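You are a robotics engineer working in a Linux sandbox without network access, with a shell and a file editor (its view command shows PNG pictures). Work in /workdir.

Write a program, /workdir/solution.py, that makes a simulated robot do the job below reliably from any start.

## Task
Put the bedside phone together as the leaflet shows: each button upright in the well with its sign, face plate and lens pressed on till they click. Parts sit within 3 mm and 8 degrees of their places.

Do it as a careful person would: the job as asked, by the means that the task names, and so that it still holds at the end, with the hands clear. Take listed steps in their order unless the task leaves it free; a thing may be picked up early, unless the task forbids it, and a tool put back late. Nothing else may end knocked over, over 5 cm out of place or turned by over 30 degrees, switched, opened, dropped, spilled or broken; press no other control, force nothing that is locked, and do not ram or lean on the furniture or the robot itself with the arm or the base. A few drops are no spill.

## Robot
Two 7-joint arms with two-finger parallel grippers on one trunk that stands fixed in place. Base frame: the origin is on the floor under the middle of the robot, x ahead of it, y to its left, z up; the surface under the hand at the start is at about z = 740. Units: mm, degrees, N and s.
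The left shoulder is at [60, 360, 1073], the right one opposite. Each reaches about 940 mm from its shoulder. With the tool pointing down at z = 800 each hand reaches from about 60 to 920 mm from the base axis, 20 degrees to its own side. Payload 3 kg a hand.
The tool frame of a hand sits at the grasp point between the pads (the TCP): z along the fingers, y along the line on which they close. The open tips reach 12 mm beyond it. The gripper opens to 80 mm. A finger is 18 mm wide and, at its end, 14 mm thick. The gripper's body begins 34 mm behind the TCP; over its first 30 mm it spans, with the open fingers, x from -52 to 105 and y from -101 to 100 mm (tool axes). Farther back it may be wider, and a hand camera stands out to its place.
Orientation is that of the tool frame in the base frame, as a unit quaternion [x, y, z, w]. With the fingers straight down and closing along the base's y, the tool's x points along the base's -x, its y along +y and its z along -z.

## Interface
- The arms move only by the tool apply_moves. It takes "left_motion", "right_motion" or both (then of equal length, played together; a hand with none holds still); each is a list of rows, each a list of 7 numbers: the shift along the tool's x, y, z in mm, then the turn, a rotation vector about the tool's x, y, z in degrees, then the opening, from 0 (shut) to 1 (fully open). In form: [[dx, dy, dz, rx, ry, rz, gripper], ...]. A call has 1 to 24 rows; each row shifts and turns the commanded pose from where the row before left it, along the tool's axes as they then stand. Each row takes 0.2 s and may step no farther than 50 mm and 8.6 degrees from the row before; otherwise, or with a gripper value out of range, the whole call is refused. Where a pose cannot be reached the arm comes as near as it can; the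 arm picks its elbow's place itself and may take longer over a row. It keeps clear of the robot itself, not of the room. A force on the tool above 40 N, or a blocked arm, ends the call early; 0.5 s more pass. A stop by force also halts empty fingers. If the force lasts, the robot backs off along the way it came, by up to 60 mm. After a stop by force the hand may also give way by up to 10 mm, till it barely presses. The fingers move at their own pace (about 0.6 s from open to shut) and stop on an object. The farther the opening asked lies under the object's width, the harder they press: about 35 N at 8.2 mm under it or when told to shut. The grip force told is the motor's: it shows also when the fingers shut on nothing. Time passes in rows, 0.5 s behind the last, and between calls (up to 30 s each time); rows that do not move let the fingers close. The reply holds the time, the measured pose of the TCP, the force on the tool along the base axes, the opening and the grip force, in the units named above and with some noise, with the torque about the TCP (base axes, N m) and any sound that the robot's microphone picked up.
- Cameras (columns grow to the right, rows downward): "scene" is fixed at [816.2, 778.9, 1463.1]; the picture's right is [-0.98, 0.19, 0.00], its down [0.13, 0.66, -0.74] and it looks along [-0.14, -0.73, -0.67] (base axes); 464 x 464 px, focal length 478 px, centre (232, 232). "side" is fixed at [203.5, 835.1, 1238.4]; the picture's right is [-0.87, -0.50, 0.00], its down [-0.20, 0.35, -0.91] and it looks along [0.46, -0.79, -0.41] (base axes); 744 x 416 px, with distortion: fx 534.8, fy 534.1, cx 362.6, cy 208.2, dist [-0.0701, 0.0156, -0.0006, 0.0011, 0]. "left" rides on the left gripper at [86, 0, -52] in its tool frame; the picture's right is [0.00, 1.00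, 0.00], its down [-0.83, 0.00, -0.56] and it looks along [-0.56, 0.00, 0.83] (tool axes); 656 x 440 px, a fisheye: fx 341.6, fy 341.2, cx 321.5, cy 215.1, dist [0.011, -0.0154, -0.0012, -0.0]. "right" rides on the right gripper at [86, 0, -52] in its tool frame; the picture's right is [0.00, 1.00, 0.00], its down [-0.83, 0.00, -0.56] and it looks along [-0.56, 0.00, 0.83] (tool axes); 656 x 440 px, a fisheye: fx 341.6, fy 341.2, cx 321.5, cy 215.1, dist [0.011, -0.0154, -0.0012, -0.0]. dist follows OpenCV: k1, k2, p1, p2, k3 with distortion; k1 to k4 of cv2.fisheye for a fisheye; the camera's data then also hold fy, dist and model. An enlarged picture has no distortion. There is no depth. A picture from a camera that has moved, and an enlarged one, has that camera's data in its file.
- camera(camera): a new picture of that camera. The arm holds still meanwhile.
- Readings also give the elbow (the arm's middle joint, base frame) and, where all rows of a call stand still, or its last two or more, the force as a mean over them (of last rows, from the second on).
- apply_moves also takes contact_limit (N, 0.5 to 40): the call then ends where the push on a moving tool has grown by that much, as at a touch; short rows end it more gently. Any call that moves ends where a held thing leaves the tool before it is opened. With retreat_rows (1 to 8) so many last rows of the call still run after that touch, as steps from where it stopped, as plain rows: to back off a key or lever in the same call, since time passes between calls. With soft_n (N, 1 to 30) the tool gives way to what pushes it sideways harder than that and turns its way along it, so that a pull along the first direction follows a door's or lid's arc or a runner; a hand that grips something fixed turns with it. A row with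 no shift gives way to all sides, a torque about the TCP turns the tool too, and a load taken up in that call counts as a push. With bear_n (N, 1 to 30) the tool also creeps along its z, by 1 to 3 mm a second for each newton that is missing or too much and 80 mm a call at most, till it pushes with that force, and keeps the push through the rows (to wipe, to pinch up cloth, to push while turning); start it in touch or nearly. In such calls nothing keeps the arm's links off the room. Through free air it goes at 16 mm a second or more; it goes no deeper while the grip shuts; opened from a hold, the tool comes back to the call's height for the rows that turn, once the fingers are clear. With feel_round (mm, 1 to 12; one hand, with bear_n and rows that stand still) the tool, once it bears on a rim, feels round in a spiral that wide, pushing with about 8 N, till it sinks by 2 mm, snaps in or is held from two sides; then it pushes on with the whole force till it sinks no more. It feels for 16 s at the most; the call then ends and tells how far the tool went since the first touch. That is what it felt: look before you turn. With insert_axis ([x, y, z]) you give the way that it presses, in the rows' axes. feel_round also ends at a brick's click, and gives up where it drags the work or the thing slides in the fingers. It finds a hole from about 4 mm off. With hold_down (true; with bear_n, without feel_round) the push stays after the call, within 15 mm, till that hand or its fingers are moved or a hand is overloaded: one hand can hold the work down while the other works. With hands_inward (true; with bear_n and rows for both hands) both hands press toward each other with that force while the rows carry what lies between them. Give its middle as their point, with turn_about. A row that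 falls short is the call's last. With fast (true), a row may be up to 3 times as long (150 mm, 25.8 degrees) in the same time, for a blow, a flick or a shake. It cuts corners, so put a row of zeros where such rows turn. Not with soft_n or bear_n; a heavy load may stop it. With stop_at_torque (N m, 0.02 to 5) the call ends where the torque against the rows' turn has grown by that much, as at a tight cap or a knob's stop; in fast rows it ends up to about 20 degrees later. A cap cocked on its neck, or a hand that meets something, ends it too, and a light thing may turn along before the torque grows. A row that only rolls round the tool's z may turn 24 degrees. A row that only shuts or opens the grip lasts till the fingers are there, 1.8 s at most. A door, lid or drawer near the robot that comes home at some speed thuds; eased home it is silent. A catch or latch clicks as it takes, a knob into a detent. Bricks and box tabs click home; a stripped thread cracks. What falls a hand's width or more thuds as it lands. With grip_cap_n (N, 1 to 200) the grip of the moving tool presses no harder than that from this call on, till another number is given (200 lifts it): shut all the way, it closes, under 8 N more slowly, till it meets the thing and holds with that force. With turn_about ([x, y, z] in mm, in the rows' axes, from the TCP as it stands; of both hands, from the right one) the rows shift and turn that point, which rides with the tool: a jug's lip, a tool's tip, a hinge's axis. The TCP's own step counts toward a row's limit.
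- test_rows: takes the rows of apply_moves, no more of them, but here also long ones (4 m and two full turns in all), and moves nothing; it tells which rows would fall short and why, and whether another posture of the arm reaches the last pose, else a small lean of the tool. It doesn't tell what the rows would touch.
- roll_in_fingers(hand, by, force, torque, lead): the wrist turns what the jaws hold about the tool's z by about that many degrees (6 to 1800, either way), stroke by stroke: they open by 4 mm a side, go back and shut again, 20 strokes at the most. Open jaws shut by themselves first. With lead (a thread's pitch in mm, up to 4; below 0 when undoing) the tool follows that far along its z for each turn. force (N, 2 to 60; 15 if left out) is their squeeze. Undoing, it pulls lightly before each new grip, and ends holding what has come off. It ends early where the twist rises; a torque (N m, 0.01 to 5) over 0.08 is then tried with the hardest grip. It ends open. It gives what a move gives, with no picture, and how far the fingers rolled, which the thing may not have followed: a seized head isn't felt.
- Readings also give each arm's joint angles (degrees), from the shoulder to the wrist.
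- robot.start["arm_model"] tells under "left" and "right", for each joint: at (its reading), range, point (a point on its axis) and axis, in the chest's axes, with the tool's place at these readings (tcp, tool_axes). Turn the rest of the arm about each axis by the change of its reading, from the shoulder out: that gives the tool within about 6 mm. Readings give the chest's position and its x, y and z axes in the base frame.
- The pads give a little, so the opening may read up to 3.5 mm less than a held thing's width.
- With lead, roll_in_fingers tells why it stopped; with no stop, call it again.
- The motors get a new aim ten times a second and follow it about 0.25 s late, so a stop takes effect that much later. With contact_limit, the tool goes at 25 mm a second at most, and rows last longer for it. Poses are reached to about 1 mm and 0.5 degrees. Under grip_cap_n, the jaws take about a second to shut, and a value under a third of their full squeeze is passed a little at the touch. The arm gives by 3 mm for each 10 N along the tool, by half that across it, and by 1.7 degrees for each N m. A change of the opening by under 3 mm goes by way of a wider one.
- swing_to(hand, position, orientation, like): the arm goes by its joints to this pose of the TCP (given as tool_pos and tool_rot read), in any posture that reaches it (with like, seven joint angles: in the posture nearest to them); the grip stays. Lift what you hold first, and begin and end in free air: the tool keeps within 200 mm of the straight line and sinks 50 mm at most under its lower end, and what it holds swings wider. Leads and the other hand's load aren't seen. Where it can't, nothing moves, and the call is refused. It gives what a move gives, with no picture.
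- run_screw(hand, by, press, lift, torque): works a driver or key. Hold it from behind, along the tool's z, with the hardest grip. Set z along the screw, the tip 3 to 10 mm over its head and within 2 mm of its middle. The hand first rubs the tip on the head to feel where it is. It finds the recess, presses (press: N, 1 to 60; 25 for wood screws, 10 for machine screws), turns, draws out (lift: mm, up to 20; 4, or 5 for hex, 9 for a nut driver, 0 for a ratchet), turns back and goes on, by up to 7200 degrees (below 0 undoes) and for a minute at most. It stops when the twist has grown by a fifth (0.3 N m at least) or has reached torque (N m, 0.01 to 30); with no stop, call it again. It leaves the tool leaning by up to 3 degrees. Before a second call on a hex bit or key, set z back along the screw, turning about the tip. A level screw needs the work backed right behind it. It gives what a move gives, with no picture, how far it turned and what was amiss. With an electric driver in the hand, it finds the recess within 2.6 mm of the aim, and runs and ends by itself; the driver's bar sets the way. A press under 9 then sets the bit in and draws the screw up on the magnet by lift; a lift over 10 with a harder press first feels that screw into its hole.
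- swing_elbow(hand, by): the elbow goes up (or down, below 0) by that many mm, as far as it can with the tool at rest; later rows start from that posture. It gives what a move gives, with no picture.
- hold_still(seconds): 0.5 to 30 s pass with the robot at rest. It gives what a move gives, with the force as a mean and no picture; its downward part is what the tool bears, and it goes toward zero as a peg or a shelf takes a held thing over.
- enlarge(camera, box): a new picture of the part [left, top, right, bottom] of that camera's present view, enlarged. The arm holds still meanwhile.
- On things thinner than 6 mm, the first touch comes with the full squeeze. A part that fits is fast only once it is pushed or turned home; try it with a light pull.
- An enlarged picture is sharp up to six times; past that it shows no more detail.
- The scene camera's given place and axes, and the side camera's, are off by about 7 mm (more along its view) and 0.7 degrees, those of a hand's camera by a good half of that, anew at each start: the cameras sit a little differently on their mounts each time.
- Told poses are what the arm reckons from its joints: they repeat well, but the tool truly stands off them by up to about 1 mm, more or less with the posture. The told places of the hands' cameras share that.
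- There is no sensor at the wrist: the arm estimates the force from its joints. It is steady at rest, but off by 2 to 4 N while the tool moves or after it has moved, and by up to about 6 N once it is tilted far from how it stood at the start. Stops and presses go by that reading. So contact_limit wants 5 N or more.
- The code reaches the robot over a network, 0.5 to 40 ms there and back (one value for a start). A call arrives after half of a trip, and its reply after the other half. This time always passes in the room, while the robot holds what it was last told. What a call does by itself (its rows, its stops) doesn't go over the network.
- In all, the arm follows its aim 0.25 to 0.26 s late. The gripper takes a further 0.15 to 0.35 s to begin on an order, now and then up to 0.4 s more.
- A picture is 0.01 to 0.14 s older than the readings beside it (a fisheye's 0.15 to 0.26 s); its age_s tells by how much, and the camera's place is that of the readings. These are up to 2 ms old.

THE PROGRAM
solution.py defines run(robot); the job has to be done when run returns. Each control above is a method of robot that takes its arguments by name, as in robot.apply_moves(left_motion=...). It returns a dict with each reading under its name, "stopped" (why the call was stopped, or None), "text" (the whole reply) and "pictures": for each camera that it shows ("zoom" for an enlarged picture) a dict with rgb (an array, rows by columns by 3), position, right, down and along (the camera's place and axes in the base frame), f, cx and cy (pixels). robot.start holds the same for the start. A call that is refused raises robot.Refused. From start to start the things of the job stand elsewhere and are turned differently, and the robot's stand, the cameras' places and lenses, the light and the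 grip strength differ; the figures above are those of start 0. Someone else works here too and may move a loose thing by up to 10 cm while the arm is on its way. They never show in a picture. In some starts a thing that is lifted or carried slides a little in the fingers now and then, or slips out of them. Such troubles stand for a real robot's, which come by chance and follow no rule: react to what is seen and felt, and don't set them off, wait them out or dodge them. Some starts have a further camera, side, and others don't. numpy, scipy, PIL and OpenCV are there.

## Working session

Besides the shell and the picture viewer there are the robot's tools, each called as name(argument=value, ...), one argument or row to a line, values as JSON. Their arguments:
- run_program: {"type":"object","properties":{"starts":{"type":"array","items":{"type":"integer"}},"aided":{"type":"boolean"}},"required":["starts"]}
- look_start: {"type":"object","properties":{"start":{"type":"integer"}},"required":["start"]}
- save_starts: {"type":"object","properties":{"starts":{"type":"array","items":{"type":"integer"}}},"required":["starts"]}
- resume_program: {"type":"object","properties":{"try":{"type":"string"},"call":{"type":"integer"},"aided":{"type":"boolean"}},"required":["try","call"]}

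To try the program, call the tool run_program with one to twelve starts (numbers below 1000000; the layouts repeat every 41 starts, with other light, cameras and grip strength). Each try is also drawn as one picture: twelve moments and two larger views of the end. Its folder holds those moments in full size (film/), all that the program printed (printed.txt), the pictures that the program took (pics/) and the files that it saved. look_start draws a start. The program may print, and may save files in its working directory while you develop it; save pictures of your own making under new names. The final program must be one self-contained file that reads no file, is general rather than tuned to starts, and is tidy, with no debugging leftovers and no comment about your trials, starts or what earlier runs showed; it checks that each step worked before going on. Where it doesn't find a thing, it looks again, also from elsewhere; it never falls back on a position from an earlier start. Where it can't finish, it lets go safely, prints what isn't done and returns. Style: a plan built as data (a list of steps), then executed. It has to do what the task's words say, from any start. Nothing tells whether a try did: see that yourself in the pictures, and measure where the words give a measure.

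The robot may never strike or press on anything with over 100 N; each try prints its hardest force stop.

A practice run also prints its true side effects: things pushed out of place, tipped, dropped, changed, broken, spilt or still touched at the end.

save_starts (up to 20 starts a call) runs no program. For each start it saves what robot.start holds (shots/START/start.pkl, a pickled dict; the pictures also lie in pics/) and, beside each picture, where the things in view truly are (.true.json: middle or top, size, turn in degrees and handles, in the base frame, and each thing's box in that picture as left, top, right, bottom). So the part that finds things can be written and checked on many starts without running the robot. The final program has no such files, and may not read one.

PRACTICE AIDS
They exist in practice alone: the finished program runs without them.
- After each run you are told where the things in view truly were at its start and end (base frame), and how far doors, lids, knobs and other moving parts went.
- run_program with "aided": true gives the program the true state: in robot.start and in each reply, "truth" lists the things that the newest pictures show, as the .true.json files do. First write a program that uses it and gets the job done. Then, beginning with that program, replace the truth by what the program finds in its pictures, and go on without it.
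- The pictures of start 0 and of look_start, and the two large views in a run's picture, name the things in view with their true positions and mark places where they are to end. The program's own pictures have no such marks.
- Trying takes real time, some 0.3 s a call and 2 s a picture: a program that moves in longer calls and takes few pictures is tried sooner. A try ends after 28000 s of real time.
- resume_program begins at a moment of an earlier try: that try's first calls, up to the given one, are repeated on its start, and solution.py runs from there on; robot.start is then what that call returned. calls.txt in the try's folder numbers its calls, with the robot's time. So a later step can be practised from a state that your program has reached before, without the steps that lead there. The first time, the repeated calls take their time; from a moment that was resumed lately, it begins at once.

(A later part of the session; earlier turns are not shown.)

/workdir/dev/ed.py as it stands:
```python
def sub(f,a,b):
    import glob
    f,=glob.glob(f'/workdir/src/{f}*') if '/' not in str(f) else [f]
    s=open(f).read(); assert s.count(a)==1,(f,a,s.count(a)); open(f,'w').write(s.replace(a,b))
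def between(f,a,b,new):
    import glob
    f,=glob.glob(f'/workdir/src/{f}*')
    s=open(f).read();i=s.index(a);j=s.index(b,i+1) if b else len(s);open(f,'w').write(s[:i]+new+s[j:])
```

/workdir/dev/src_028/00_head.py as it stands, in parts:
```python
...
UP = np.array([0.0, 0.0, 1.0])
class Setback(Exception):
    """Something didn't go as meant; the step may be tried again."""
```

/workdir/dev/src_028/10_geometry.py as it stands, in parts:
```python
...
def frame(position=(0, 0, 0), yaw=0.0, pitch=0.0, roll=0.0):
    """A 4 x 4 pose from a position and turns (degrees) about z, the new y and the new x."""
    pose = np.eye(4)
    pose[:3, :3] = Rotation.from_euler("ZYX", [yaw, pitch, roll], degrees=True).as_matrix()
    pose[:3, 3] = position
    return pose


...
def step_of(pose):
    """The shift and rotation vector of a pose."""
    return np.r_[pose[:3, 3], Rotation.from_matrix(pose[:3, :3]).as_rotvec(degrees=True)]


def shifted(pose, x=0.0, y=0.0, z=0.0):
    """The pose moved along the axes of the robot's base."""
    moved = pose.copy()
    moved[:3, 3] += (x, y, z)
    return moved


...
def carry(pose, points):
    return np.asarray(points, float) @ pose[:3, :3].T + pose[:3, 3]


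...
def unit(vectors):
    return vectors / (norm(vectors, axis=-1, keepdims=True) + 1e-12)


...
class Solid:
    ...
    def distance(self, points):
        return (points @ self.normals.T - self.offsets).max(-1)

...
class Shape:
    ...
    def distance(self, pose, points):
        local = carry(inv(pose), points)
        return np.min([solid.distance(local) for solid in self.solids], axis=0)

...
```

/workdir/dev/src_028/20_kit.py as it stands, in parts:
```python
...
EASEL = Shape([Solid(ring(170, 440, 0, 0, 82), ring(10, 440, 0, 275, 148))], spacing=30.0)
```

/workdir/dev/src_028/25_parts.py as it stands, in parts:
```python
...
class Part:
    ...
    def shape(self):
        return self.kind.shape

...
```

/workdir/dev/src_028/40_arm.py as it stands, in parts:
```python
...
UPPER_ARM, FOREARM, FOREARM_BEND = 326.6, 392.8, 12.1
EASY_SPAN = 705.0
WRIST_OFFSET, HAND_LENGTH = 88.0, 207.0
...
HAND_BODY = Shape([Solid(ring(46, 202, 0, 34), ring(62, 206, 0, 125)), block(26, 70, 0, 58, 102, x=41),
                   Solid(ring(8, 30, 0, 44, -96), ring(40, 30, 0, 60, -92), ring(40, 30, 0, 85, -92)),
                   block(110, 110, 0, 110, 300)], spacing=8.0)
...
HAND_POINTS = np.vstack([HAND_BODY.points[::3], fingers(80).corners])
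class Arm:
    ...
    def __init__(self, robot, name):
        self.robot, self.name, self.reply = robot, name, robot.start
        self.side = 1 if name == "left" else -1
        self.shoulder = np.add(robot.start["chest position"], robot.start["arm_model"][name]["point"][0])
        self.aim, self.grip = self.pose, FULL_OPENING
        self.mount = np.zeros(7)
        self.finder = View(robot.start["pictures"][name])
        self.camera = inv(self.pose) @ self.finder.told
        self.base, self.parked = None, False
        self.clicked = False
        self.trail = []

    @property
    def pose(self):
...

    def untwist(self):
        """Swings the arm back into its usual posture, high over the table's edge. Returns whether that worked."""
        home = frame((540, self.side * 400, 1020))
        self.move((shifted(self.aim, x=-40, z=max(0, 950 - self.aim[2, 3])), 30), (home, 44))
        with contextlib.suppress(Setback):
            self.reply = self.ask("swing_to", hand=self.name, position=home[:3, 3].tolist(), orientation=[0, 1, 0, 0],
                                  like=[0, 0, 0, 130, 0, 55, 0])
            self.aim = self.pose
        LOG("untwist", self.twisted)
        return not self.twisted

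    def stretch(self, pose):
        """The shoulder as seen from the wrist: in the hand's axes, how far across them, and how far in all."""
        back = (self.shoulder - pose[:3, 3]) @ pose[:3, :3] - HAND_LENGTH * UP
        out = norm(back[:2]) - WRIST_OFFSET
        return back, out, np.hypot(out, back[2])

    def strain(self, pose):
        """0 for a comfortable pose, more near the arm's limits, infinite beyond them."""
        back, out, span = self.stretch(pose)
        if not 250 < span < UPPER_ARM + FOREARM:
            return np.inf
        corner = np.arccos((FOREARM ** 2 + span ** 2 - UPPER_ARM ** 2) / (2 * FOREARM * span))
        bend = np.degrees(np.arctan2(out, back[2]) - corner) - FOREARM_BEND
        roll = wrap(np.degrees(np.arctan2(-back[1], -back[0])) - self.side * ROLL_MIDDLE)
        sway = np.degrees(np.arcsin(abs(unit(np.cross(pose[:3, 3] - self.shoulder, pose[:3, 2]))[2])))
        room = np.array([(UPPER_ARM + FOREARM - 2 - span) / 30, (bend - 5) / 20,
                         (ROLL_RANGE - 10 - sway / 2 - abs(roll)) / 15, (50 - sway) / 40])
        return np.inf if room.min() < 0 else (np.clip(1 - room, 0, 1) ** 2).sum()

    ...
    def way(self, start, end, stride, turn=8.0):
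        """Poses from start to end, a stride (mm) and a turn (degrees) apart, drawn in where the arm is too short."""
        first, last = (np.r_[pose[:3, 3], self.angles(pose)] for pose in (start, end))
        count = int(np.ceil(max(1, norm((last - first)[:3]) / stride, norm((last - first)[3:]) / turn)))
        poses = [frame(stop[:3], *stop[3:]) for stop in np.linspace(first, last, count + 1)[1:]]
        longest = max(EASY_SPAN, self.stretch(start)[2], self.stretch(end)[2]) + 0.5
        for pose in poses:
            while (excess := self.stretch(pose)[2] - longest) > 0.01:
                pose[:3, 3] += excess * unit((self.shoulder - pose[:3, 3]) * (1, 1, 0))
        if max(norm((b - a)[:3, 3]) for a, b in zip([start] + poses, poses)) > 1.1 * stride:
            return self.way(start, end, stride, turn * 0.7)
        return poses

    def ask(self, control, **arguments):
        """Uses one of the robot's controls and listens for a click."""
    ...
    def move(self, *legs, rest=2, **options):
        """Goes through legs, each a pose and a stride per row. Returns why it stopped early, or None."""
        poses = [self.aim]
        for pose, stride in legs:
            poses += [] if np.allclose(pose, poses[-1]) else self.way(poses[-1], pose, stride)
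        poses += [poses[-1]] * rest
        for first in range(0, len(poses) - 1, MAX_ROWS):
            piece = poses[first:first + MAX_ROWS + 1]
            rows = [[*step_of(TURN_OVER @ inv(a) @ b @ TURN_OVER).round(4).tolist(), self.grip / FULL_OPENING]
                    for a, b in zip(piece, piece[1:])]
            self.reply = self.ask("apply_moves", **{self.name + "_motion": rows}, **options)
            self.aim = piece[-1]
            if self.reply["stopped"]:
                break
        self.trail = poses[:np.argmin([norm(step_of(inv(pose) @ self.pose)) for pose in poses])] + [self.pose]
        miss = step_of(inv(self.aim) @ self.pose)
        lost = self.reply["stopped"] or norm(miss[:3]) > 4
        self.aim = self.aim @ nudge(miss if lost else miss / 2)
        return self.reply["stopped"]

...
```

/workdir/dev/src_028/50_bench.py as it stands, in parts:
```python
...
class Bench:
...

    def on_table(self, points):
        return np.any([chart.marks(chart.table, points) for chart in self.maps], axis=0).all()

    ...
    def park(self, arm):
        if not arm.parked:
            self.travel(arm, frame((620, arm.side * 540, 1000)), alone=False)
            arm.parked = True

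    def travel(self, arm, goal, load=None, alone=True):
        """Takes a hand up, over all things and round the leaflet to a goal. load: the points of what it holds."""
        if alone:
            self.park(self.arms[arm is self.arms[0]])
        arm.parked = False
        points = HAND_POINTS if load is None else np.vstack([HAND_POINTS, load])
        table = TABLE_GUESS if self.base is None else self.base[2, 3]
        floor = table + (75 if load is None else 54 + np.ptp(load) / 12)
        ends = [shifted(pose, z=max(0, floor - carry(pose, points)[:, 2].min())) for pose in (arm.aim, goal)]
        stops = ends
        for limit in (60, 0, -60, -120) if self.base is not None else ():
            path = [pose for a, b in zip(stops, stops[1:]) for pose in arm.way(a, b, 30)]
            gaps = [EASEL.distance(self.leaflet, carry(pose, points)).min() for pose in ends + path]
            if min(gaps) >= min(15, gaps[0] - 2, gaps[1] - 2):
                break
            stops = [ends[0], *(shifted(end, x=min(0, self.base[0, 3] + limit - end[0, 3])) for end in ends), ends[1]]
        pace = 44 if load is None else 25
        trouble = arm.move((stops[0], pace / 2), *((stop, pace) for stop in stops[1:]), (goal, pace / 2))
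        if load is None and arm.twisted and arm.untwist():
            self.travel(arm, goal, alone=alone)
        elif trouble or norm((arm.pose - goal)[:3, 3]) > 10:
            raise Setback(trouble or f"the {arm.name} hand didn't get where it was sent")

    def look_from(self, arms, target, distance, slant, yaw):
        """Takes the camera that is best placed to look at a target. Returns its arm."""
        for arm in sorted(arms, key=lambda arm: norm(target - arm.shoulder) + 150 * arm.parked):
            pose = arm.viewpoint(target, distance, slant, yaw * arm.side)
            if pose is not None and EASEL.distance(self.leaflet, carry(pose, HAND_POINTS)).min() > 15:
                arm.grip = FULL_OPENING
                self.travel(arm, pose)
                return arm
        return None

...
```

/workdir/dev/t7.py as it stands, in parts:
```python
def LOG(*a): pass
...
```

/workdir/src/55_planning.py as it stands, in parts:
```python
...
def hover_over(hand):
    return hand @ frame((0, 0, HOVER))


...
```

```bash
cd /workdir; cat src/55_planning.py src/90_plan.py
```

```text
# ---------------------------------------------------------------- choosing grips

PITCHES = (0, -10, 10, -20, 20, -25, -29, 30, -32, 38, 46, 54)
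TILTS = (0, -8, 8, -16, 16, -24, 24)
PINCH_DEPTHS = (13, 10.5, 8, 6.5, 5, 4, 3.2, 2.5)
PAD_MIDDLE = np.array([0, 0, -3.0])
HOVER = 55.0
REGRIP_COST = 1.0


@dataclass(eq=False)
class Grip:
    """A way for one arm to hold a part."""

    arm: Arm
    hand: np.ndarray     # the hand's pose in the part's frame
    gape: float          # the opening with which the fingers come
    width: float = None  # the opening at which they hold; None for a rough grip
    risk: float = 0.0

    @property
    def cost(self):
        return 0.5 * (min(lean(self.hand), 60) / 45) ** 2 + 0.1 * self.arm.parked + self.risk

    @property
    def slack(self):
        """The opening with which the fingers leave."""
        return self.width + 8 if self.width else self.gape


def hand_at(point, lowest, yaw, pitch, roll=0):
    """A hand with its pads on the upright through a point and its shut fingertips at a height."""
    hand = frame(point, yaw) @ frame(roll=roll) @ frame(pitch=pitch) @ frame(-PAD_MIDDLE)
    return shifted(hand, z=lowest - bottom(fingers(0), hand))


def grips_on(kind, arms):
    """All ways to hold an upright part squarely from above."""
    depths = {kind.depth, kind.nip or kind.depth}
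    grips = []
    for (yaw, width), flip, pitch, depth in itertools.product(kind.widths.items(), (0, 180), PITCHES, depths):
        hand = hand_at(kind.handle, kind.handle[2] - depth, yaw + flip, pitch)
        risk = 0 if depth == kind.depth else 0.3 if pitch >= -20 else 1.6
        grips += [Grip(arm, hand, width + 12, width, risk) for arm in arms]
    return grips


def scoops_on(kind, arms):
    """Rough grips on an upright part, from any side and with the hand leaning sideways too."""
    for yaw, pitch, roll in itertools.product(range(0, 360, 15), PITCHES, (0, -11, 11, -22, 22)):
        gape = round(np.ptp(carry(frame(yaw=-yaw), kind.shape.corners)[:, 1])) + 10
        hand = hand_at(kind.handle, kind.handle[2] - max(kind.depth, 11.5), yaw, pitch, roll)
        hand = shifted(hand, z=max(-abs(roll) / 4, 3 - bottom(fingers(gape), hand)))
        askew = abs(wrap(yaw, min(kind.period, 90)))
        if gape < FULL_OPENING and carry(hand, ring(18, 0.1, 0, -TIP))[:, 2].min() < kind.handle[2] - 6:
            yield from (Grip(arm, hand, gape, risk=(askew / 30) ** 2 + (roll / 30) ** 2) for arm in arms)


def grips_across(kind, pose, arms):
    """Rough grips on a part that lies anyhow, closing about along one of its own axes."""
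    middle = carry(pose, (*kind.handle[:2], kind.shape.middle[2]))
    points = carry(pose, kind.shape.points)
    top = carry(pose, kind.handle)[2] if kind.large else points[:, 2].max()
    lines = [(pose @ frame(yaw=yaw + 90), width) for yaw, width in kind.widths.items()]
    if not kind.large:
        lines += [(pose, kind.shape.size[0]), (pose @ frame(pitch=90), kind.shape.size[2] + 3)]
    for (line, width), sense, depth in itertools.product(lines, (1, -1), PINCH_DEPTHS):
        slope = sense * np.degrees(np.arcsin(np.clip(line[2, 0], -1, 1)))
        point = middle if kind.large else box_of(points[points[:, 2] > top - depth])[0][:3, 3]
        risk = (6 / depth) ** 2 + abs(slope) / 15
        for pitch, roll in itertools.product(PITCHES, {0, 6 * round(np.clip(slope / 6, -2, 2))}) if abs(slope) < 40 else ():
            hand = inv(pose) @ hand_at(point, top - depth, heading(line) - 90 * sense, pitch, roll)
            yield from (Grip(arm, hand, round(width + 12), risk=risk + abs(slope - roll) / 30) for arm in arms)


def rakes_on(kind, arms, way):
    """Open fingers set down behind a bar, so as to draw it one way along the part's x."""
    point = np.subtract(kind.handle, (way * (kind.widths[90] / 2 + 13), 0, 0))
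    return [Grip(arm, hand_at(point, kind.handle[2] - kind.depth, yaw, pitch), 44)
            for arm, yaw, pitch in itertools.product(arms, (0, 180), PITCHES)]


def hover_over(hand):
    return hand @ frame((0, 0, HOVER))


def effort(bench, part, grip, place):
    """How awkward a grip on a part is at a place; infinite where it can't be done."""
    arm = grip.arm
    hand = shifted(arm.base @ place @ grip.hand, z=part.kind.drop * is_seat(place))
    cost = max(arm.strain(hand), arm.strain(hover_over(hand)))
    if np.isinf(cost) or arm.side * hand[1, 3] < -220:
        return np.inf
    tips = fingers(round(grip.slack if is_seat(place) else grip.gape))
    if bench.clearance(tips, hand, arm.base, part) < 0.3:
        return np.inf
    room = min(bench.clearance(HAND_BODY, pose, arm.base, part) for pose in (hand, hover_over(hand)))
    if room < 4:
        return np.inf
    near = bench.strangers[norm(bench.strangers - hand[:3, 3], axis=1) < 180]
    apart = min(shape.distance(hand, near).min(initial=6) for shape in (tips, HAND_BODY))
    return cost + 0.5 * max(0, 1 - room / 12) + (6 - apart) / 4


def feasible(bench, part, grips, places):
    """(cost, grip, place) for each grip that can be used at one of the places."""
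    costs = ((grip.cost + effort(bench, part, grip, place), grip, place) for grip in grips for place in places)
    return [item for item in costs if item[0] < np.inf]


def cheapest(options):
    return min(options, key=lambda option: option[0], default=(np.inf, None, None))


def free_places(bench, part, avoid=()):
    """A few places on the table, near the base, where a part can be set down and taken again."""
    def room(points):
        gaps = [shape.distance(pose, points) for shape, pose in (*bench.bodies(bench.base, part), *avoid)]
        return np.min([*gaps, KDTree(bench.strangers).query(points)[0]], axis=0)

    radius = part.shape.size[:2].min() / 2
    points = carry(bench.base, grid(315, 705, 15).reshape(-1, 3) - (90, 0, 0))
    spare = room(points + 2 * UP) - radius
    merit = spare.clip(None, 65) - 0.1 * np.abs(points[:, 1]) - 0.05 * np.abs(points[:, 0] - bench.base[0, 3] + 170)
    chosen = []
    for point in points[[index for index in np.argsort(-merit) if spare[index] > 20]]:
        if len(chosen) < 4 and all(norm(point - other) > 70 for other in chosen):
            chosen += [point] * int(bench.on_table(around(point, max(radius, 30) + 25)))
    poses = [frame(point, yaw) for point in chosen for yaw in range(0, 360, 45)]
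    return [inv(bench.base) @ pose for pose in poses
            if room(carry(pose, part.shape.points)).min() > 12 and bench.on_table(span_of(part.shape, pose, 15))]


def choose_move(bench, part, avoid=()):
    """The grip for a part and where to take it: its seat, or a place on the table to take it anew.

    With bodies to avoid it goes to a place on the table that is clear of them.
    """
    here = inv(bench.base) @ part.pose
    grips = grips_on(part.kind, bench.arms)
    picks, puts = feasible(bench, part, grips, [here]), feasible(bench, part, grips, part.seats)
    if not picks:
        picks = sorted(feasible(bench, part, scoops_on(part.kind, bench.arms), [here]), key=lambda pick: pick[0])[:12]
    moves = [(first + second - grip.cost, grip, seat)
             for first, grip, _ in picks for second, same, seat in puts if same is grip and not avoid]
    if cheapest(moves)[0] > cheapest(picks)[0] + cheapest(puts)[0] + REGRIP_COST:
        for place in free_places(bench, part, avoid):
            stay = functools.cache(functools.partial(effort, bench, part, place=place))
            first, grip, _ = cheapest((cost + stay(grip), grip, place) for cost, grip, _ in picks)
            moves.append((first + min(cost + stay(other) for cost, other, _ in puts) + REGRIP_COST, grip, place))
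    cost, grip, place = cheapest(moves)
    if np.isinf(cost):
        raise Setback("no hand can take it there")
    return grip, place


def settings(kind, grip, spots, tilts):
    """(cost, place) of each way to set a gripped part down on a spot at one of some tilts."""
    for tilt, spin in itertools.product(tilts, range(0, 360, min(kind.period, 90))):
        turned = frame(pitch=tilt) @ frame(yaw=spin)
        across, along, up = (turned @ grip.hand)[2, :3]
        square = not tilt % 180 or abs(tilt) > 45 or abs((turned @ grip.hand)[1, 1]) > 0.9
        if square and abs(along) < 0.5 and min(PITCHES) - 3 < -np.degrees(np.arctan2(across, up)) < max(PITCHES) + 3:
            turned = shifted(turned, z=1.5 - bottom(kind.shape, turned))
            yield from ((abs(wrap(tilt, 90)) / 12, spot @ turned) for spot in spots)


def rightings(bench, part, here, spots, tilts):
    """(cost, grip, place) of ways to take a fallen part and set it down at one of some tilts, the likeliest first."""
    grips = {grip: list(settings(part.kind, grip, spots, tilts)) for grip in grips_across(part.kind, here, bench.arms)}
    picks = feasible(bench, part, filter(grips.get, grips), [here])
    moves = [(first + second, grip, place) for first, grip, _ in picks for second, place in grips[grip]]
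    for cost, grip, place in sorted(moves, key=lambda move: move[0]):
        if (cost := cost + effort(bench, part, grip, place)) < np.inf:
            yield cost, grip, place


def choose_righting(bench, part):
    """The grip for a fallen part and where to set it down: upright if that can be, else so that it can be next."""
    def options(place, tilts):
        return itertools.islice(rightings(bench, part, place, spots, tilts), 40)

    here, spots = inv(bench.base) @ part.pose, free_places(bench, part)
    upright = [tilt for tilt in TILTS if abs(tilt) < np.degrees(np.arctan2(*part.shape.size[::2])) - 9]
    _, grip, place = cheapest(options(here, upright))
    for tilts in () if part.kind.large else ((-part.kind.side, part.kind.side), (180,)):
        if grip is None:
            _, grip, place = cheapest((cost + min(50, cheapest(options(shifted(place, z=-1.5), upright))[0]), grip, place)
                                      for cost, grip, place in options(here, tilts))
    if grip is None:
        part.lose(part.pose)
        raise Setback("no hand can pick it up")
    return grip, place


# ---------------------------------------------------------------- the plan

def clear_hands(bench):
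    for arm in bench.arms:
        bench.park(arm)


PLAN = [
    ("find the base", Bench.find_base),
    ("calibrate the left camera", Bench.calibrate, "left"),
    ("calibrate the right camera", Bench.calibrate, "right"),
    ("find the leaflet", Bench.find_leaflet),
    ("find the parts", Bench.survey),
    ("note what else is on the table", Bench.note_strangers),
    ("bring the base within reach", draw_base_near),
    *((f"put button {sign} in its well", seat_part, sign) for sign in WELLS),
    ("check the buttons", confirm, *WELLS),
    ("lay the face plate on", seat_part, "face plate"),
    ("press the face plate till it clicks", press_home, "face plate"),
    ("set the lens on", seat_part, "lens"),
    ("press the lens till it clicks", press_home, "lens"),
    ("put the sounder in", seat_part, "sounder"),
    ("put the plunger in", seat_part, "plunger"),
    ("check the sounder and the plunger", confirm, "sounder", "plunger"),
    ("lay the handset in its cradle", seat_part, "handset"),
    ("check the finished phone", confirm, "face plate", "lens", "handset"),
]
ATTEMPTS = 4


def attempt(bench, title, action, *arguments):
    """Does one step of the plan, again after a setback. Returns whether it worked."""
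    for count in range(ATTEMPTS):
        try:
            if count and all(arm.base is not None for arm in bench.arms):
                bench.check_base()
            action(bench, *arguments)
            return True
        except Setback as setback:
            LOG("!!", str(setback))
            print(f"{title}: {setback}")
            if "wasn't found" in str(setback): break
    return False


def run(robot):
    bench = Bench(robot)
    for title, *_ in itertools.dropwhile(lambda step: attempt(bench, *step), PLAN):
        print("not done:", title)
    with contextlib.suppress(Setback):
        clear_hands(bench)
```

```bash
cd /workdir; cat src/60_hands.py; cat dev/w_log.py dev/t1.py
```

```text
# ---------------------------------------------------------------- handling parts

# How a part may sit in the fingers (as gripped, sunk or swung): its freedom, the doubt in that, and slides to try.
HOLDS = [((1.5, 1, 1.5, 1, 2, 1), 0.0, [(0, y, z, 0, 0, 0) for y in (-1.5, 0, 1.5) for z in (-1.5, 0, 1.5)]),
         ((1.5, 1, 4, 1, 2, 1), 0.06, [(0, y, z, 0, 0, 0) for y in (-1.5, 0, 1.5) for z in (-3, -4.5, -6, -7.5)]),
         ((3, 1, 4, 4, 10, 1), 0.1, [(0, 0, z, roll, pitch, 0) for z in (1, -2, -5)
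                                     for roll, pitch in ((0, -8), (0, 8), (0, -16), (0, 16), (-5, 0), (5, 0))])]
NEARLY_STILL = (3, 3, 0.7, 0.2, 0.2, 0.7)
STILL = (0.4, 0.4, 0.3, 0.1, 0.1, 0.15)


def holding(arm):
    return arm.grip == 0 and arm.opening > 6


def let_go(arm, opening):
    arm.set_grip(opening)
    arm.move((shifted(arm.aim, z=10), 4), (hover_over(shifted(arm.aim, z=10)), 15))


def approach(bench, part, grip):
    """Takes the open fingers over a part and has a last look at it. Returns the pose for the hand."""
    arm, pose = grip.arm, part.pose
    if bench.stands(pose):
        pose = frame((*pose[:2, 3], arm.base[2, 3]), heading(pose))
    arm.grip = grip.gape
    bench.travel(arm, hover_over(pose @ grip.hand))
    view, screens = arm.close_up(span_of(part.shape, pose, 22)), bench.screens(arm, part)
    found = best(search(view, part.shape, [pose @ frame(yaw=turn) for turn in (-3, -1.5, 0, 1.5, 3)], 8, 1, 2, screens))
    share = found.share and fit(view, part.shape, found.pose, LOOSE, 1.5, screens).share
    LOG("pick", part, arm, view, (found.pose, share) if share else None, part.pose)
    least = 0.36 if norm((found.pose - pose)[:2, 3]) < 4 else 0.55
    if share < least or name_of(view, part.kind, found.pose)[0] not in (part.name, None):
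        raise Setback("it isn't where it was")
    part.pose = found.pose
    return part.pose @ grip.hand


def descend(arm, hand):
    """Lowers the open fingers from over a pose."""
    if arm.move((hand @ frame((0, 0, 28)), 12), rest=1) or arm.move((hand, 4.5), contact_limit=10):
        raise Setback("the fingers met something on their way down")


def grasp(grip, hand):
    """Shuts the fingers on a thing. Returns its pose in the hand."""
    arm = grip.arm
    descend(arm, hand)
    arm.set_grip(0)
    LOG("grip", arm.opening)
    if not holding(arm) or grip.width and abs(arm.opening - grip.width) > 4:
        raise Setback("the fingers didn't get it")
    return nudge(step_of(inv(arm.pose) @ hand) * (1, 0, 1, 0, 1, 0)) @ inv(grip.hand)


def pose_in_hand(view, part, grip, held):
    """The pose of a held part: as it was gripped, unless the view shows that it has sunk or swung."""
    arm, expected = grip.arm, grip.arm.pose @ held
    pivot = frame(part.kind.handle - UP * part.kind.depth / 2, heading(grip.hand))
    fits = [(fit(view, part.shape, expected @ pivot @ nudge(slide) @ inv(pivot), freedom, 1.5 + 10 * doubt,
                 [arm.screen], expected, pivot), doubt) for freedom, doubt, slides in HOLDS for slide in slides]
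    (pose, share), _ = max(fits, key=lambda item: item[0].share - item[1])
    LOG("held", part, arm, view, (pose, share), expected)
    if share < 0.4 or not holding(arm):
        raise Setback("it has slipped in the fingers")
    return pose


def sight(bench, part, grip, held, place):
    """Looks at a held part over a place. Returns its pose in the hand and the pose of that place."""
    arm, base = grip.arm, grip.arm.base
    view = arm.close_up(np.vstack([span_of(part.shape, arm.pose @ held, 8),
                                   carry(base @ place, ring(*part.shape.size[:2] + 80, 30, 10))]))
    pose = pose_in_hand(view, part, grip, held)
    if is_seat(place):
        screens = [arm.screen] + [(*body, 1.5) for body in [(part.shape, pose), *bench.loose(part)]]
        starts = search(view, bench.phone, [base @ frame(yaw=turn) for turn in (-1, 0, 1)], 5, 0.7, 2, screens)
        base, share = best(fit(view, bench.phone, start, NEARLY_STILL, 1.5, screens) for start, _ in [(base, 0), *starts])
        base = fit(view, BASE, base, STILL, 1.0, [(part.shape, pose, 1.5), *bench.screens(arm, part)], pivot=place).pose
        LOG("base", part, arm, view, (base, share), arm.base, place)
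        if share < (0.28 if norm((base @ place - arm.base @ place)[:2, 3]) < 2 else 0.36):
            raise Setback("the base isn't where it was")
        bench.follow_base(arm, base, place)
    return inv(arm.pose) @ pose, base @ place


def lower(arm, hand, entry, short):
    """Lowers a hand to a height over a pose, circling a little where the part catches. Returns whether it went in."""
    if arm.move((shifted(hand, z=entry + 8), 5), (shifted(hand, z=entry + 2.5), 5.5), contact_limit=12):
        LOG("early", (arm.pose - hand)[:3, 3])
        return not entry and (arm.pose - hand)[2, 3] < 8
    arm.move((shifted(hand, z=entry + 1.5), 1.5), (shifted(hand, z=short), 1.2), contact_limit=12)
    LOG("down", short, (arm.pose - hand)[:3, 3])
    for radius in (1.0, 2.0) if entry else ():
        height = (arm.pose - hand)[2, 3]
        if height > max(short + 0.8, entry - 2.5) and holding(arm) and not arm.clicked:
            z = max(short, height - 2)
            circle = [shifted(hand, *radius * unit(point)[:2], z) for point in ring(2, 2, 1, 0)]
            arm.move(*((pose, 3) for pose in circle), (shifted(hand, z=z), 3), rest=1)
            arm.move((shifted(hand, z=short), 1.2), contact_limit=12)
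            LOG("wiggle", (arm.pose - hand)[:3, 3])
    return arm.clicked or (arm.pose - hand)[2, 3] < max(entry - 1.5, short + 0.8, 3)


def put(bench, part, grip, held, place):
    """Takes a held part to a place and lowers it as far as the fingers have room."""
    arm, entry = grip.arm, part.kind.entry * is_seat(place)
    rise = max(entry + 10, DECK + 17 - place[2, 3]) if entry else 25
    for _ in range(2):
        bench.travel(arm, shifted(arm.base @ place, z=rise) @ inv(held), carry(held, part.shape.corners))
        held, goal = sight(bench, part, grip, held, place) if grip.width else (held, arm.base @ place)
        tips, hand, base = fingers(round(grip.slack)), goal @ inv(held), goal @ inv(place)
        least = part.kind.drop if entry and part.kind is SHEET else 0
        short = next(z for z in itertools.count(least, 0.25) if bench.clearance(tips, shifted(hand, z=z), base, part) > 0.6)
        arrived = lower(arm, hand, entry, short)
        if not holding(arm):
            raise Setback("it slipped out of the fingers")
        if arrived:
            return
        if not entry:
            bench.unnamed.append((part.shape, goal))
            break
    raise Setback("something is in its way")


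def give_back(bench, part, grip):
    """Frees a hand after a setback: what it still holds goes back where it was taken."""
    arm, hand = grip.arm, part.pose @ grip.hand
    if holding(arm) and norm((arm.pose - hand)[:3, 3]) > 10:
        with contextlib.suppress(Setback):
            bench.travel(arm, shifted(hand, z=20), carry(inv(grip.hand), part.shape.corners))
            arm.move((hand, 2), contact_limit=6)
    part.lose(*(pose @ inv(grip.hand) for pose in (arm.trail[-8:] if arm.grip == 0 else [hand])))
    let_go(arm, max(arm.opening + 4 * holding(arm), grip.slack))


def transfer(bench, part, grip, place):
    """Moves a part from where it lies to a place."""
    LOG("move", part.name, grip, place)
    for arm in bench.arms:
        arm.clicked = False
    try:
        put(bench, part, grip, grasp(grip, approach(bench, part, grip)), place)
    except Setback:
        give_back(bench, part, grip)
        raise
    let_go(grip.arm, grip.slack)
    part.lose(bench.base @ place)
    if grip.width:
        bench.check_place(grip.arm, part, place)


def make_room(bench, shape, start, goal):
    """Moves aside the loose parts that stand in the way of a thing that is to slide from a start to a goal."""
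    for part in bench.parts.values():
        if part.pose is not None and not part.seated and part.shape is not shape:
            before, after = (shape.distance(pose, carry(part.pose, part.shape.points)).min() for pose in (start, goal))
            if after < min(15, before - 2):
                transfer(bench, part, *choose_move(bench, part, [(shape, goal)]))


def rake_in(bench, part):
    """Draws the face plate nearer, with open fingers behind its bar, till a hand can take it."""
    here, way = inv(bench.base) @ part.pose, -np.sign(part.pose[0, 0])
    grips = grips_on(part.kind, bench.arms)
    pull = next((pull for pull in range(30, 120, 10)
                 if feasible(bench, part, grips, [here @ frame((way * (pull - 25), 0, 0))])), 120)
    slide = way * pull * part.pose[:3, 0]
    make_room(bench, part.shape, part.pose, shifted(part.pose, *slide))
    _, grip, _ = cheapest(feasible(bench, part, rakes_on(part.kind, bench.arms, way), [here]))
    if grip is None:
        raise Setback("no hand gets at it")
    LOG("move", part.name, grip, here)
    try:
        arm, hand = grip.arm, approach(bench, part, grip)
        descend(arm, hand)
        arm.move((shifted(hand, *slide), 4), contact_limit=15)
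        LOG("pulled", (arm.pose - hand)[:3, 3])
        back = shifted(arm.aim, *-2 * unit(slide))
        arm.move((back, 2), (hover_over(back), 8))
    finally:
        part.lose(shifted(part.pose, *slide))


def seat_part(bench, name):
    """Brings a part into its seat, by way of places on the table where that is needed."""
    part = bench.parts[name]
    for _ in range(7):
        bench.find(part)
        if part.seated:
            return
        if not bench.stands(part.pose):
            transfer(bench, part, *choose_righting(bench, part))
        elif part.kind is SHEET and not feasible(bench, part, grips_on(SHEET, bench.arms), [inv(bench.base) @ part.pose]):
            rake_in(bench, part)
        else:
            transfer(bench, part, *choose_move(bench, part))
    raise Setback("no hand can take it to its place")


def confirm(bench, *names):
    """Looks whether parts still sit in their places, and seats again those that don't."""
    for name in names:
        part = bench.parts[name]
        if part.seated:
            part.lose(bench.base @ frame(part.seat))
        seat_part(bench, name)


def press_home(bench, name):
    """Presses on a part with shut fingers till it clicks, unless it has clicked already."""
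    if any(arm.clicked for arm in bench.arms):
        return
    part = bench.parts[name]
    _, grip, seat = cheapest(feasible(bench, part, grips_on(part.kind, bench.arms), part.seats))
    if grip is None:
        raise Setback("no hand reaches it")
    arm, tips = grip.arm, carry(grip.hand, fingers(0).corners)
    tip = tips[tips[:, 2] < tips[:, 2].min() + 0.5].mean(0)
    hand = arm.base @ seat @ shifted(grip.hand, *(part.kind.handle - tip))
    arm.grip = 0
    bench.travel(arm, shifted(hand, z=12))
    for force in (18, 30):
        if not arm.clicked:
            arm.move((shifted(hand, z=4), 2), rest=1)
            arm.move((shifted(hand, z=-12), 0.75), rest=1, contact_limit=force)
            LOG("press", (arm.pose - hand)[:3, 3])
            arm.move((shifted(hand, z=12), 4))
    arm.move((hover_over(hand), 15))
    if not arm.clicked:
        raise Setback("it didn't click")


FRONT_WALL = Kind(BASE, 360, (-93.25, -8, DECK), 6, {90: 19.5}, 0)
PULLS = (0, 25, 35, 45)


def draw_base_near(bench):
    """Where a seat is out of both arms' reach, draws the base nearer by its front wall."""
    def reached(part, pull):
        seat = shifted(frame(part.seat), x=3 - pull)
        return any(effort(bench, part, grip, seat) < np.inf for grip in grips_on(part.kind, bench.arms))

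    pull = next((pull for pull in PULLS if all(reached(part, pull) for part in bench.parts.values())), PULLS[-1])
    LOG("pull", pull)
    if not pull:
        return
    for part in bench.missing():
        bench.find(part)
    make_room(bench, BASE, bench.base, shifted(bench.base, x=-pull))
    grip = min((grip for grip in grips_on(FRONT_WALL, bench.arms) if lean(grip.hand) < 1),
               key=lambda grip: grip.arm.strain(bench.base @ grip.hand))
    arm, hand = grip.arm, grip.arm.base @ grip.hand
    arm.grip = grip.width + 5
    bench.travel(arm, hover_over(hand))
    try:
        grasp(grip, hand)
        arm.move((shifted(hand, x=-pull), 3), contact_limit=30)
        LOG("pulled", (arm.pose - hand)[:3, 3])
        bench.follow_base(arm, arm.pose @ inv(grip.hand))
    finally:
        let_go(arm, grip.width + 5)
    bench.check_base()


import pickle,time,os
_P=[];_L=[None]
def _f(a,n=1): return '['+' '.join(f'{x:.{n}f}' for x in np.ravel(a))+']'
def _pic(v): return dict(rgb=v.rgb.astype(np.uint8),f=v.told_focal[0],fy=v.told_focal[1],cx=v.centre[0],cy=v.centre[1],position=v.told[:3,3],right=v.told[:3,0],down=v.told[:3,1],along=v.told[:3,2],dist=v.fisheye,model=None if v.fisheye is None else 'fisheye')
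def _say(s):
    with open('log.txt','a') as f: f.write(s)
_N=[0]
def LOG(tag,*a):
    if tag in('pick','held','seat','base'):
        part,arm,view,found,exp=a[:5]
        if found is None: return _say(f' {tag}:none')
        T=a[5] if tag=='base' else np.eye(4)
        _P.append((tag,part.name,_pic(view) if view is not _L[-1] else None,arm.mount,found[0],arm.pose,arm.opening,exp))
        _L[-1]=view
        _say(f' {tag}#{len(_P)-1} {found[1]:.2f}{_f(step_of(inv(exp@T)@found[0]@T))}')
    elif tag=='fallen':
        part,views,arm,pose,share,poses=a
        _P.append((tag,part.name,[_pic(v) for v in views],arm.mount,pose,poses[0],[n for n,p in _B[0].parts.items() if p.seated],arm.base))
        _say(f' fallen#{len(_P)-1} {share:.2f}'+(f'{_f(carry(inv(arm.base)@pose,part.shape.middle),0)} lean {lean(pose):.0f}' if share else ''))
    elif tag=='note': _say(f' n:{a[0]}{a[1]:.2f}'.replace('0.','.'))
    elif tag=='move':
        e=Rotation.from_matrix((a[2]@a[1].hand)[:3,:3]).as_euler('ZYX',degrees=True)
        _say(f'\n{a[0]} @{_N[0]} {a[1].arm.name[0]} {_f(e[:2],0)} w{a[1].width}'+('' if a[2][2,3]>5 else f' STAGE{_f(a[2][:2,3],0)}'))
    else: _say(f' {tag} '+' '.join(_f(x) if isinstance(x,np.ndarray) else f'{x:.2f}' if isinstance(x,float) else str(x) for x in a))
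_J=[]
class _Spy:
    def __init__(s,r): s.r=r;s.start=r.start;s.Refused=r.Refused
    def __getattr__(s,k):
        def call(**kw):
            _N[0]+=1;out=getattr(s.r,k)(**kw)
            _J.append((_N[0],k,{x:out[x] for x in out if x not in('pictures','text')}))
            extra={x:out[x] for x in out if x not in s.start and out[x] and not any(w in x for w in('mean','allow','stops so far','stopped in'))}
            if extra: _say(f' <<{_N[0]} {extra}>>')
            if out.get('stopped') and 'as much as was asked' not in out['stopped']: _say(f' <<{_N[0]} {out["stopped"][:130]}>>')
            return out
        return call
_run,_Bench0=run,Bench;_B=[]
class Bench(_Bench0):
    def __init__(s,r): _Bench0.__init__(s,r);_B.append(s)
def run(robot):
    try: _run(_Spy(robot))
    finally:
        b=_B[0];_say(f'\nend @{_N[0]}\n')
        pickle.dump((_P,{a.name:(a.mount,a.base) for a in b.arms},{n:(p.pose,p.seated) for n,p in b.parts.items()},b.leaflet),open("log.pkl","wb"));np.save("strangers.npy",b.strangers)
        pickle.dump(_J,open('calls.pkl','wb'))
```

```bash
cd /workdir; cat > /tmp/e.py <<'EOF'
import sys; sys.path.insert(0,'dev')
from ed import *
sub('40','''        self.trail = []

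''','''        self.trail, self.barred = [], []

''')
sub('40','EASY_SPAN = 705.0','LEAST_SPAN, EASY_SPANS = 205.0, (280.0, 705.0)')
between('40','    def untwist(self):','    def stretch(self','''    def reset(self):
        """Draws the empty hand back to its own side and swings the arm into its usual posture."""
        home = frame((540, self.side * 400, 1020))
        aside = shifted(self.aim, *60 * unit((home - self.aim)[:2, 3]), max(0, 950 - self.aim[2, 3]))
        self.move((aside, 30), (home, 44))
        with contextlib.suppress(Setback):
            self.reply = self.ask("swing_to", hand=self.name, position=home[:3, 3].tolist(), orientation=[0, 1, 0, 0],
                                  like=[0, 0, 0, 130, 0, 55, 0])
            self.aim = self.pose
        LOG("reset", self.twisted)

    def misses(self, goal, tolerance):
        return norm((self.pose - goal)[:3, 3]) > tolerance

    def check_arrival(self, goal, tolerance):
        """Remembers a pose that the arm fell short of, so that it isn't chosen again."""
        if self.misses(goal, tolerance):
            self.barred.append(goal)
            raise Setback(f"the {self.name} hand didn't get where it was sent")

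''')
sub('40','''        if not 250 < span < UPPER_ARM + FOREARM:
            return np.inf
''','''        barred = any(norm(step_of(inv(other) @ pose) * (1, 1, 1, 5, 5, 5)) < 40 for other in self.barred)
        if barred or not LEAST_SPAN < span < UPPER_ARM + FOREARM:
            return np.inf
''')
sub('40','''(UPPER_ARM + FOREARM - 2 - span) / 30, (bend - 5) / 20,''','''(UPPER_ARM + FOREARM - 2 - span) / 30, (span - LEAST_SPAN) / 80, (bend - 5) / 20,''')
between('40','        longest = max(EASY_SPAN','        if max(norm((b - a)','''        spans = *EASY_SPANS, self.stretch(start)[2], self.stretch(end)[2]
        for pose, _ in itertools.product(poses, range(12)):
            span = self.stretch(pose)[2]
            inward = unit((self.shoulder - carry(pose, HAND_LENGTH * UP)) * (1, 1, 0))
            pose[:3, 3] += (span - np.clip(span, min(spans) - 0.5, max(spans) + 0.5)) * inward
''')
sub('40','drawn in where the arm is too short.','kept within easy reach.')
sub('40','''            if self.reply["stopped"]:
                break''','''            if self.reply["stopped"] or self.misses(self.aim, 10):
                break''')
sub('50','frame((620, arm.side * 540, 1000))','frame((630, arm.side * 540, 1045))')
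sub('50','def travel(self, arm, goal, load=None, alone=True):','def travel(self, arm, goal, load=None, alone=True, first=True):')
between('50','        if load is None and arm.twisted and arm.untwist():','    def look_from','''        if first and load is None and (arm.twisted or arm.misses(goal, 10) and not trouble):
            arm.reset()
            self.travel(arm, goal, alone=alone, first=False)
        elif trouble:
            raise Setback(trouble)
        arm.check_arrival(goal, 10)

''')
sub('50','''    def on_table(self, points):''','''    def cramped(self, hand):
        """Whether a hand would be too near the stand of either arm."""
        offsets = np.vstack([carry(hand, HAND_BODY.points) - arm.shoulder for arm in self.arms])
        return np.any((norm(offsets[:, :2], axis=1) < 90) & (np.abs(offsets[:, 2] + 100) < 200))

    def on_table(self, points):''')
sub('50','''            if pose is not None and EASEL.distance(self.leaflet, carry(pose, HAND_POINTS)).min() > 15:
''','''            if pose is None or self.cramped(pose):
                continue
            if EASEL.distance(self.leaflet, carry(pose, HAND_POINTS)).min() > 15:
''')
sub('55','''    if room < 4:
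        return np.inf
''','''    if room < 4 or bench.cramped(hand) or bench.cramped(hover_over(hand)):
        return np.inf
    if part.kind.large and part.shape.distance(inv(grip.hand), HAND_BODY.points).min() < 2:
        return np.inf
''')
EOF
python /tmp/e.py && dev/mk && cat dev/g2.py && time python dev/g2.py
```

```text
from lib import *
import time
b,P=bench_of('runs/028_start20');b.strangers=np.load('runs/028_start20/strangers.npy')
stands=[arm.shoulder + rise * UP for arm in b.arms for rise in range(-300, 101, 50)]
print('stuck',HAND_BODY.distance(frame((293,-198,802),-150,53,-18),stands).min(),'others',np.sort([HAND_BODY.distance(e[5],stands).min() for e in P if e[0]!='fallen'])[:6])
rng=np.random.default_rng(0)
for name,x in(('handset',246),('face plate',265),('5',235),('sounder',235),('lens',235)):
  h=b.parts[name];was=h.seated;h.seated=False
  for y in (322,-340,0):
    for yaw in (-96,-70,-110,80,*(() if h.kind.large else (0,45))):
        h.pose=frame((x+(20 if abs(wrap(yaw-90,180))>15 and h.kind.large else 0),y,b.base[2,3]),yaw);t=time.time()
        try: g,pl=choose_move(b,h);r=f'{g.arm.name[0]}{show(g.hand)[4:].round().astype(int)}{"S" if is_seat(pl) else ""}'
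        except Setback: r=f'NONE({y},{yaw})'
        print(r,end=' ')
  print(name);h.seated=was
  if not was: h.pose=None
stuck 18.578804844660112 others [ 99.35 159.7  177.15 182.04 195.86 201.82]
NONE(322,-96) l[30  0]S NONE(322,-110) NONE(322,80) NONE(-340,-96) r[38  0]S NONE(-340,-110) NONE(-340,80) l[10  0]S l[10  0]S r[10  0]S r[10  0]S handset
l[-25   0]S l[-20   0]S l[-20   0]S l[30  0]S r[38  0]S r[30  0]S r[30  0]S r[-25   0]S l[-10   0]S r[10  0]S l[-10   0]S l[20  0]S face plate
NONE(322,-96) l[38  0]S NONE(322,-110) l[38  0]S l[38  0]S l[46  0]S r[38  0]S r[38  0]S r[46  0]S r[46  0]S r[38  0]S r[46  0]S r[20  0]S r[10  0]S r[20  0]S r[10  0]S r[10  0]S r[10  0]S 5
l[38  0]S l[38  0]S l[38  0]S l[38  0]S l[38  0]S l[38  0]S r[38  0]S r[38  0]S r[38  0]S r[38  0]S r[38  0]S r[38  0]S r[10  0]S r[-10   0]S r[10  0]S r[-10   0]S r[10  0]S r[10  0]S sounder
NONE(322,-96) NONE(322,-70) NONE(322,-110) NONE(322,80) l[30  0]S NONE(322,45) NONE(-340,-96) NONE(-340,-70) NONE(-340,-110) NONE(-340,80) r[30  0]S r[30  0]S r[30  0]S r[30  0]S r[10  0]S r[20  0]S r[20  0]S l[10  0]S lens
real	2m24.400s
user	2m23.982s
sys	0m0.103s
```

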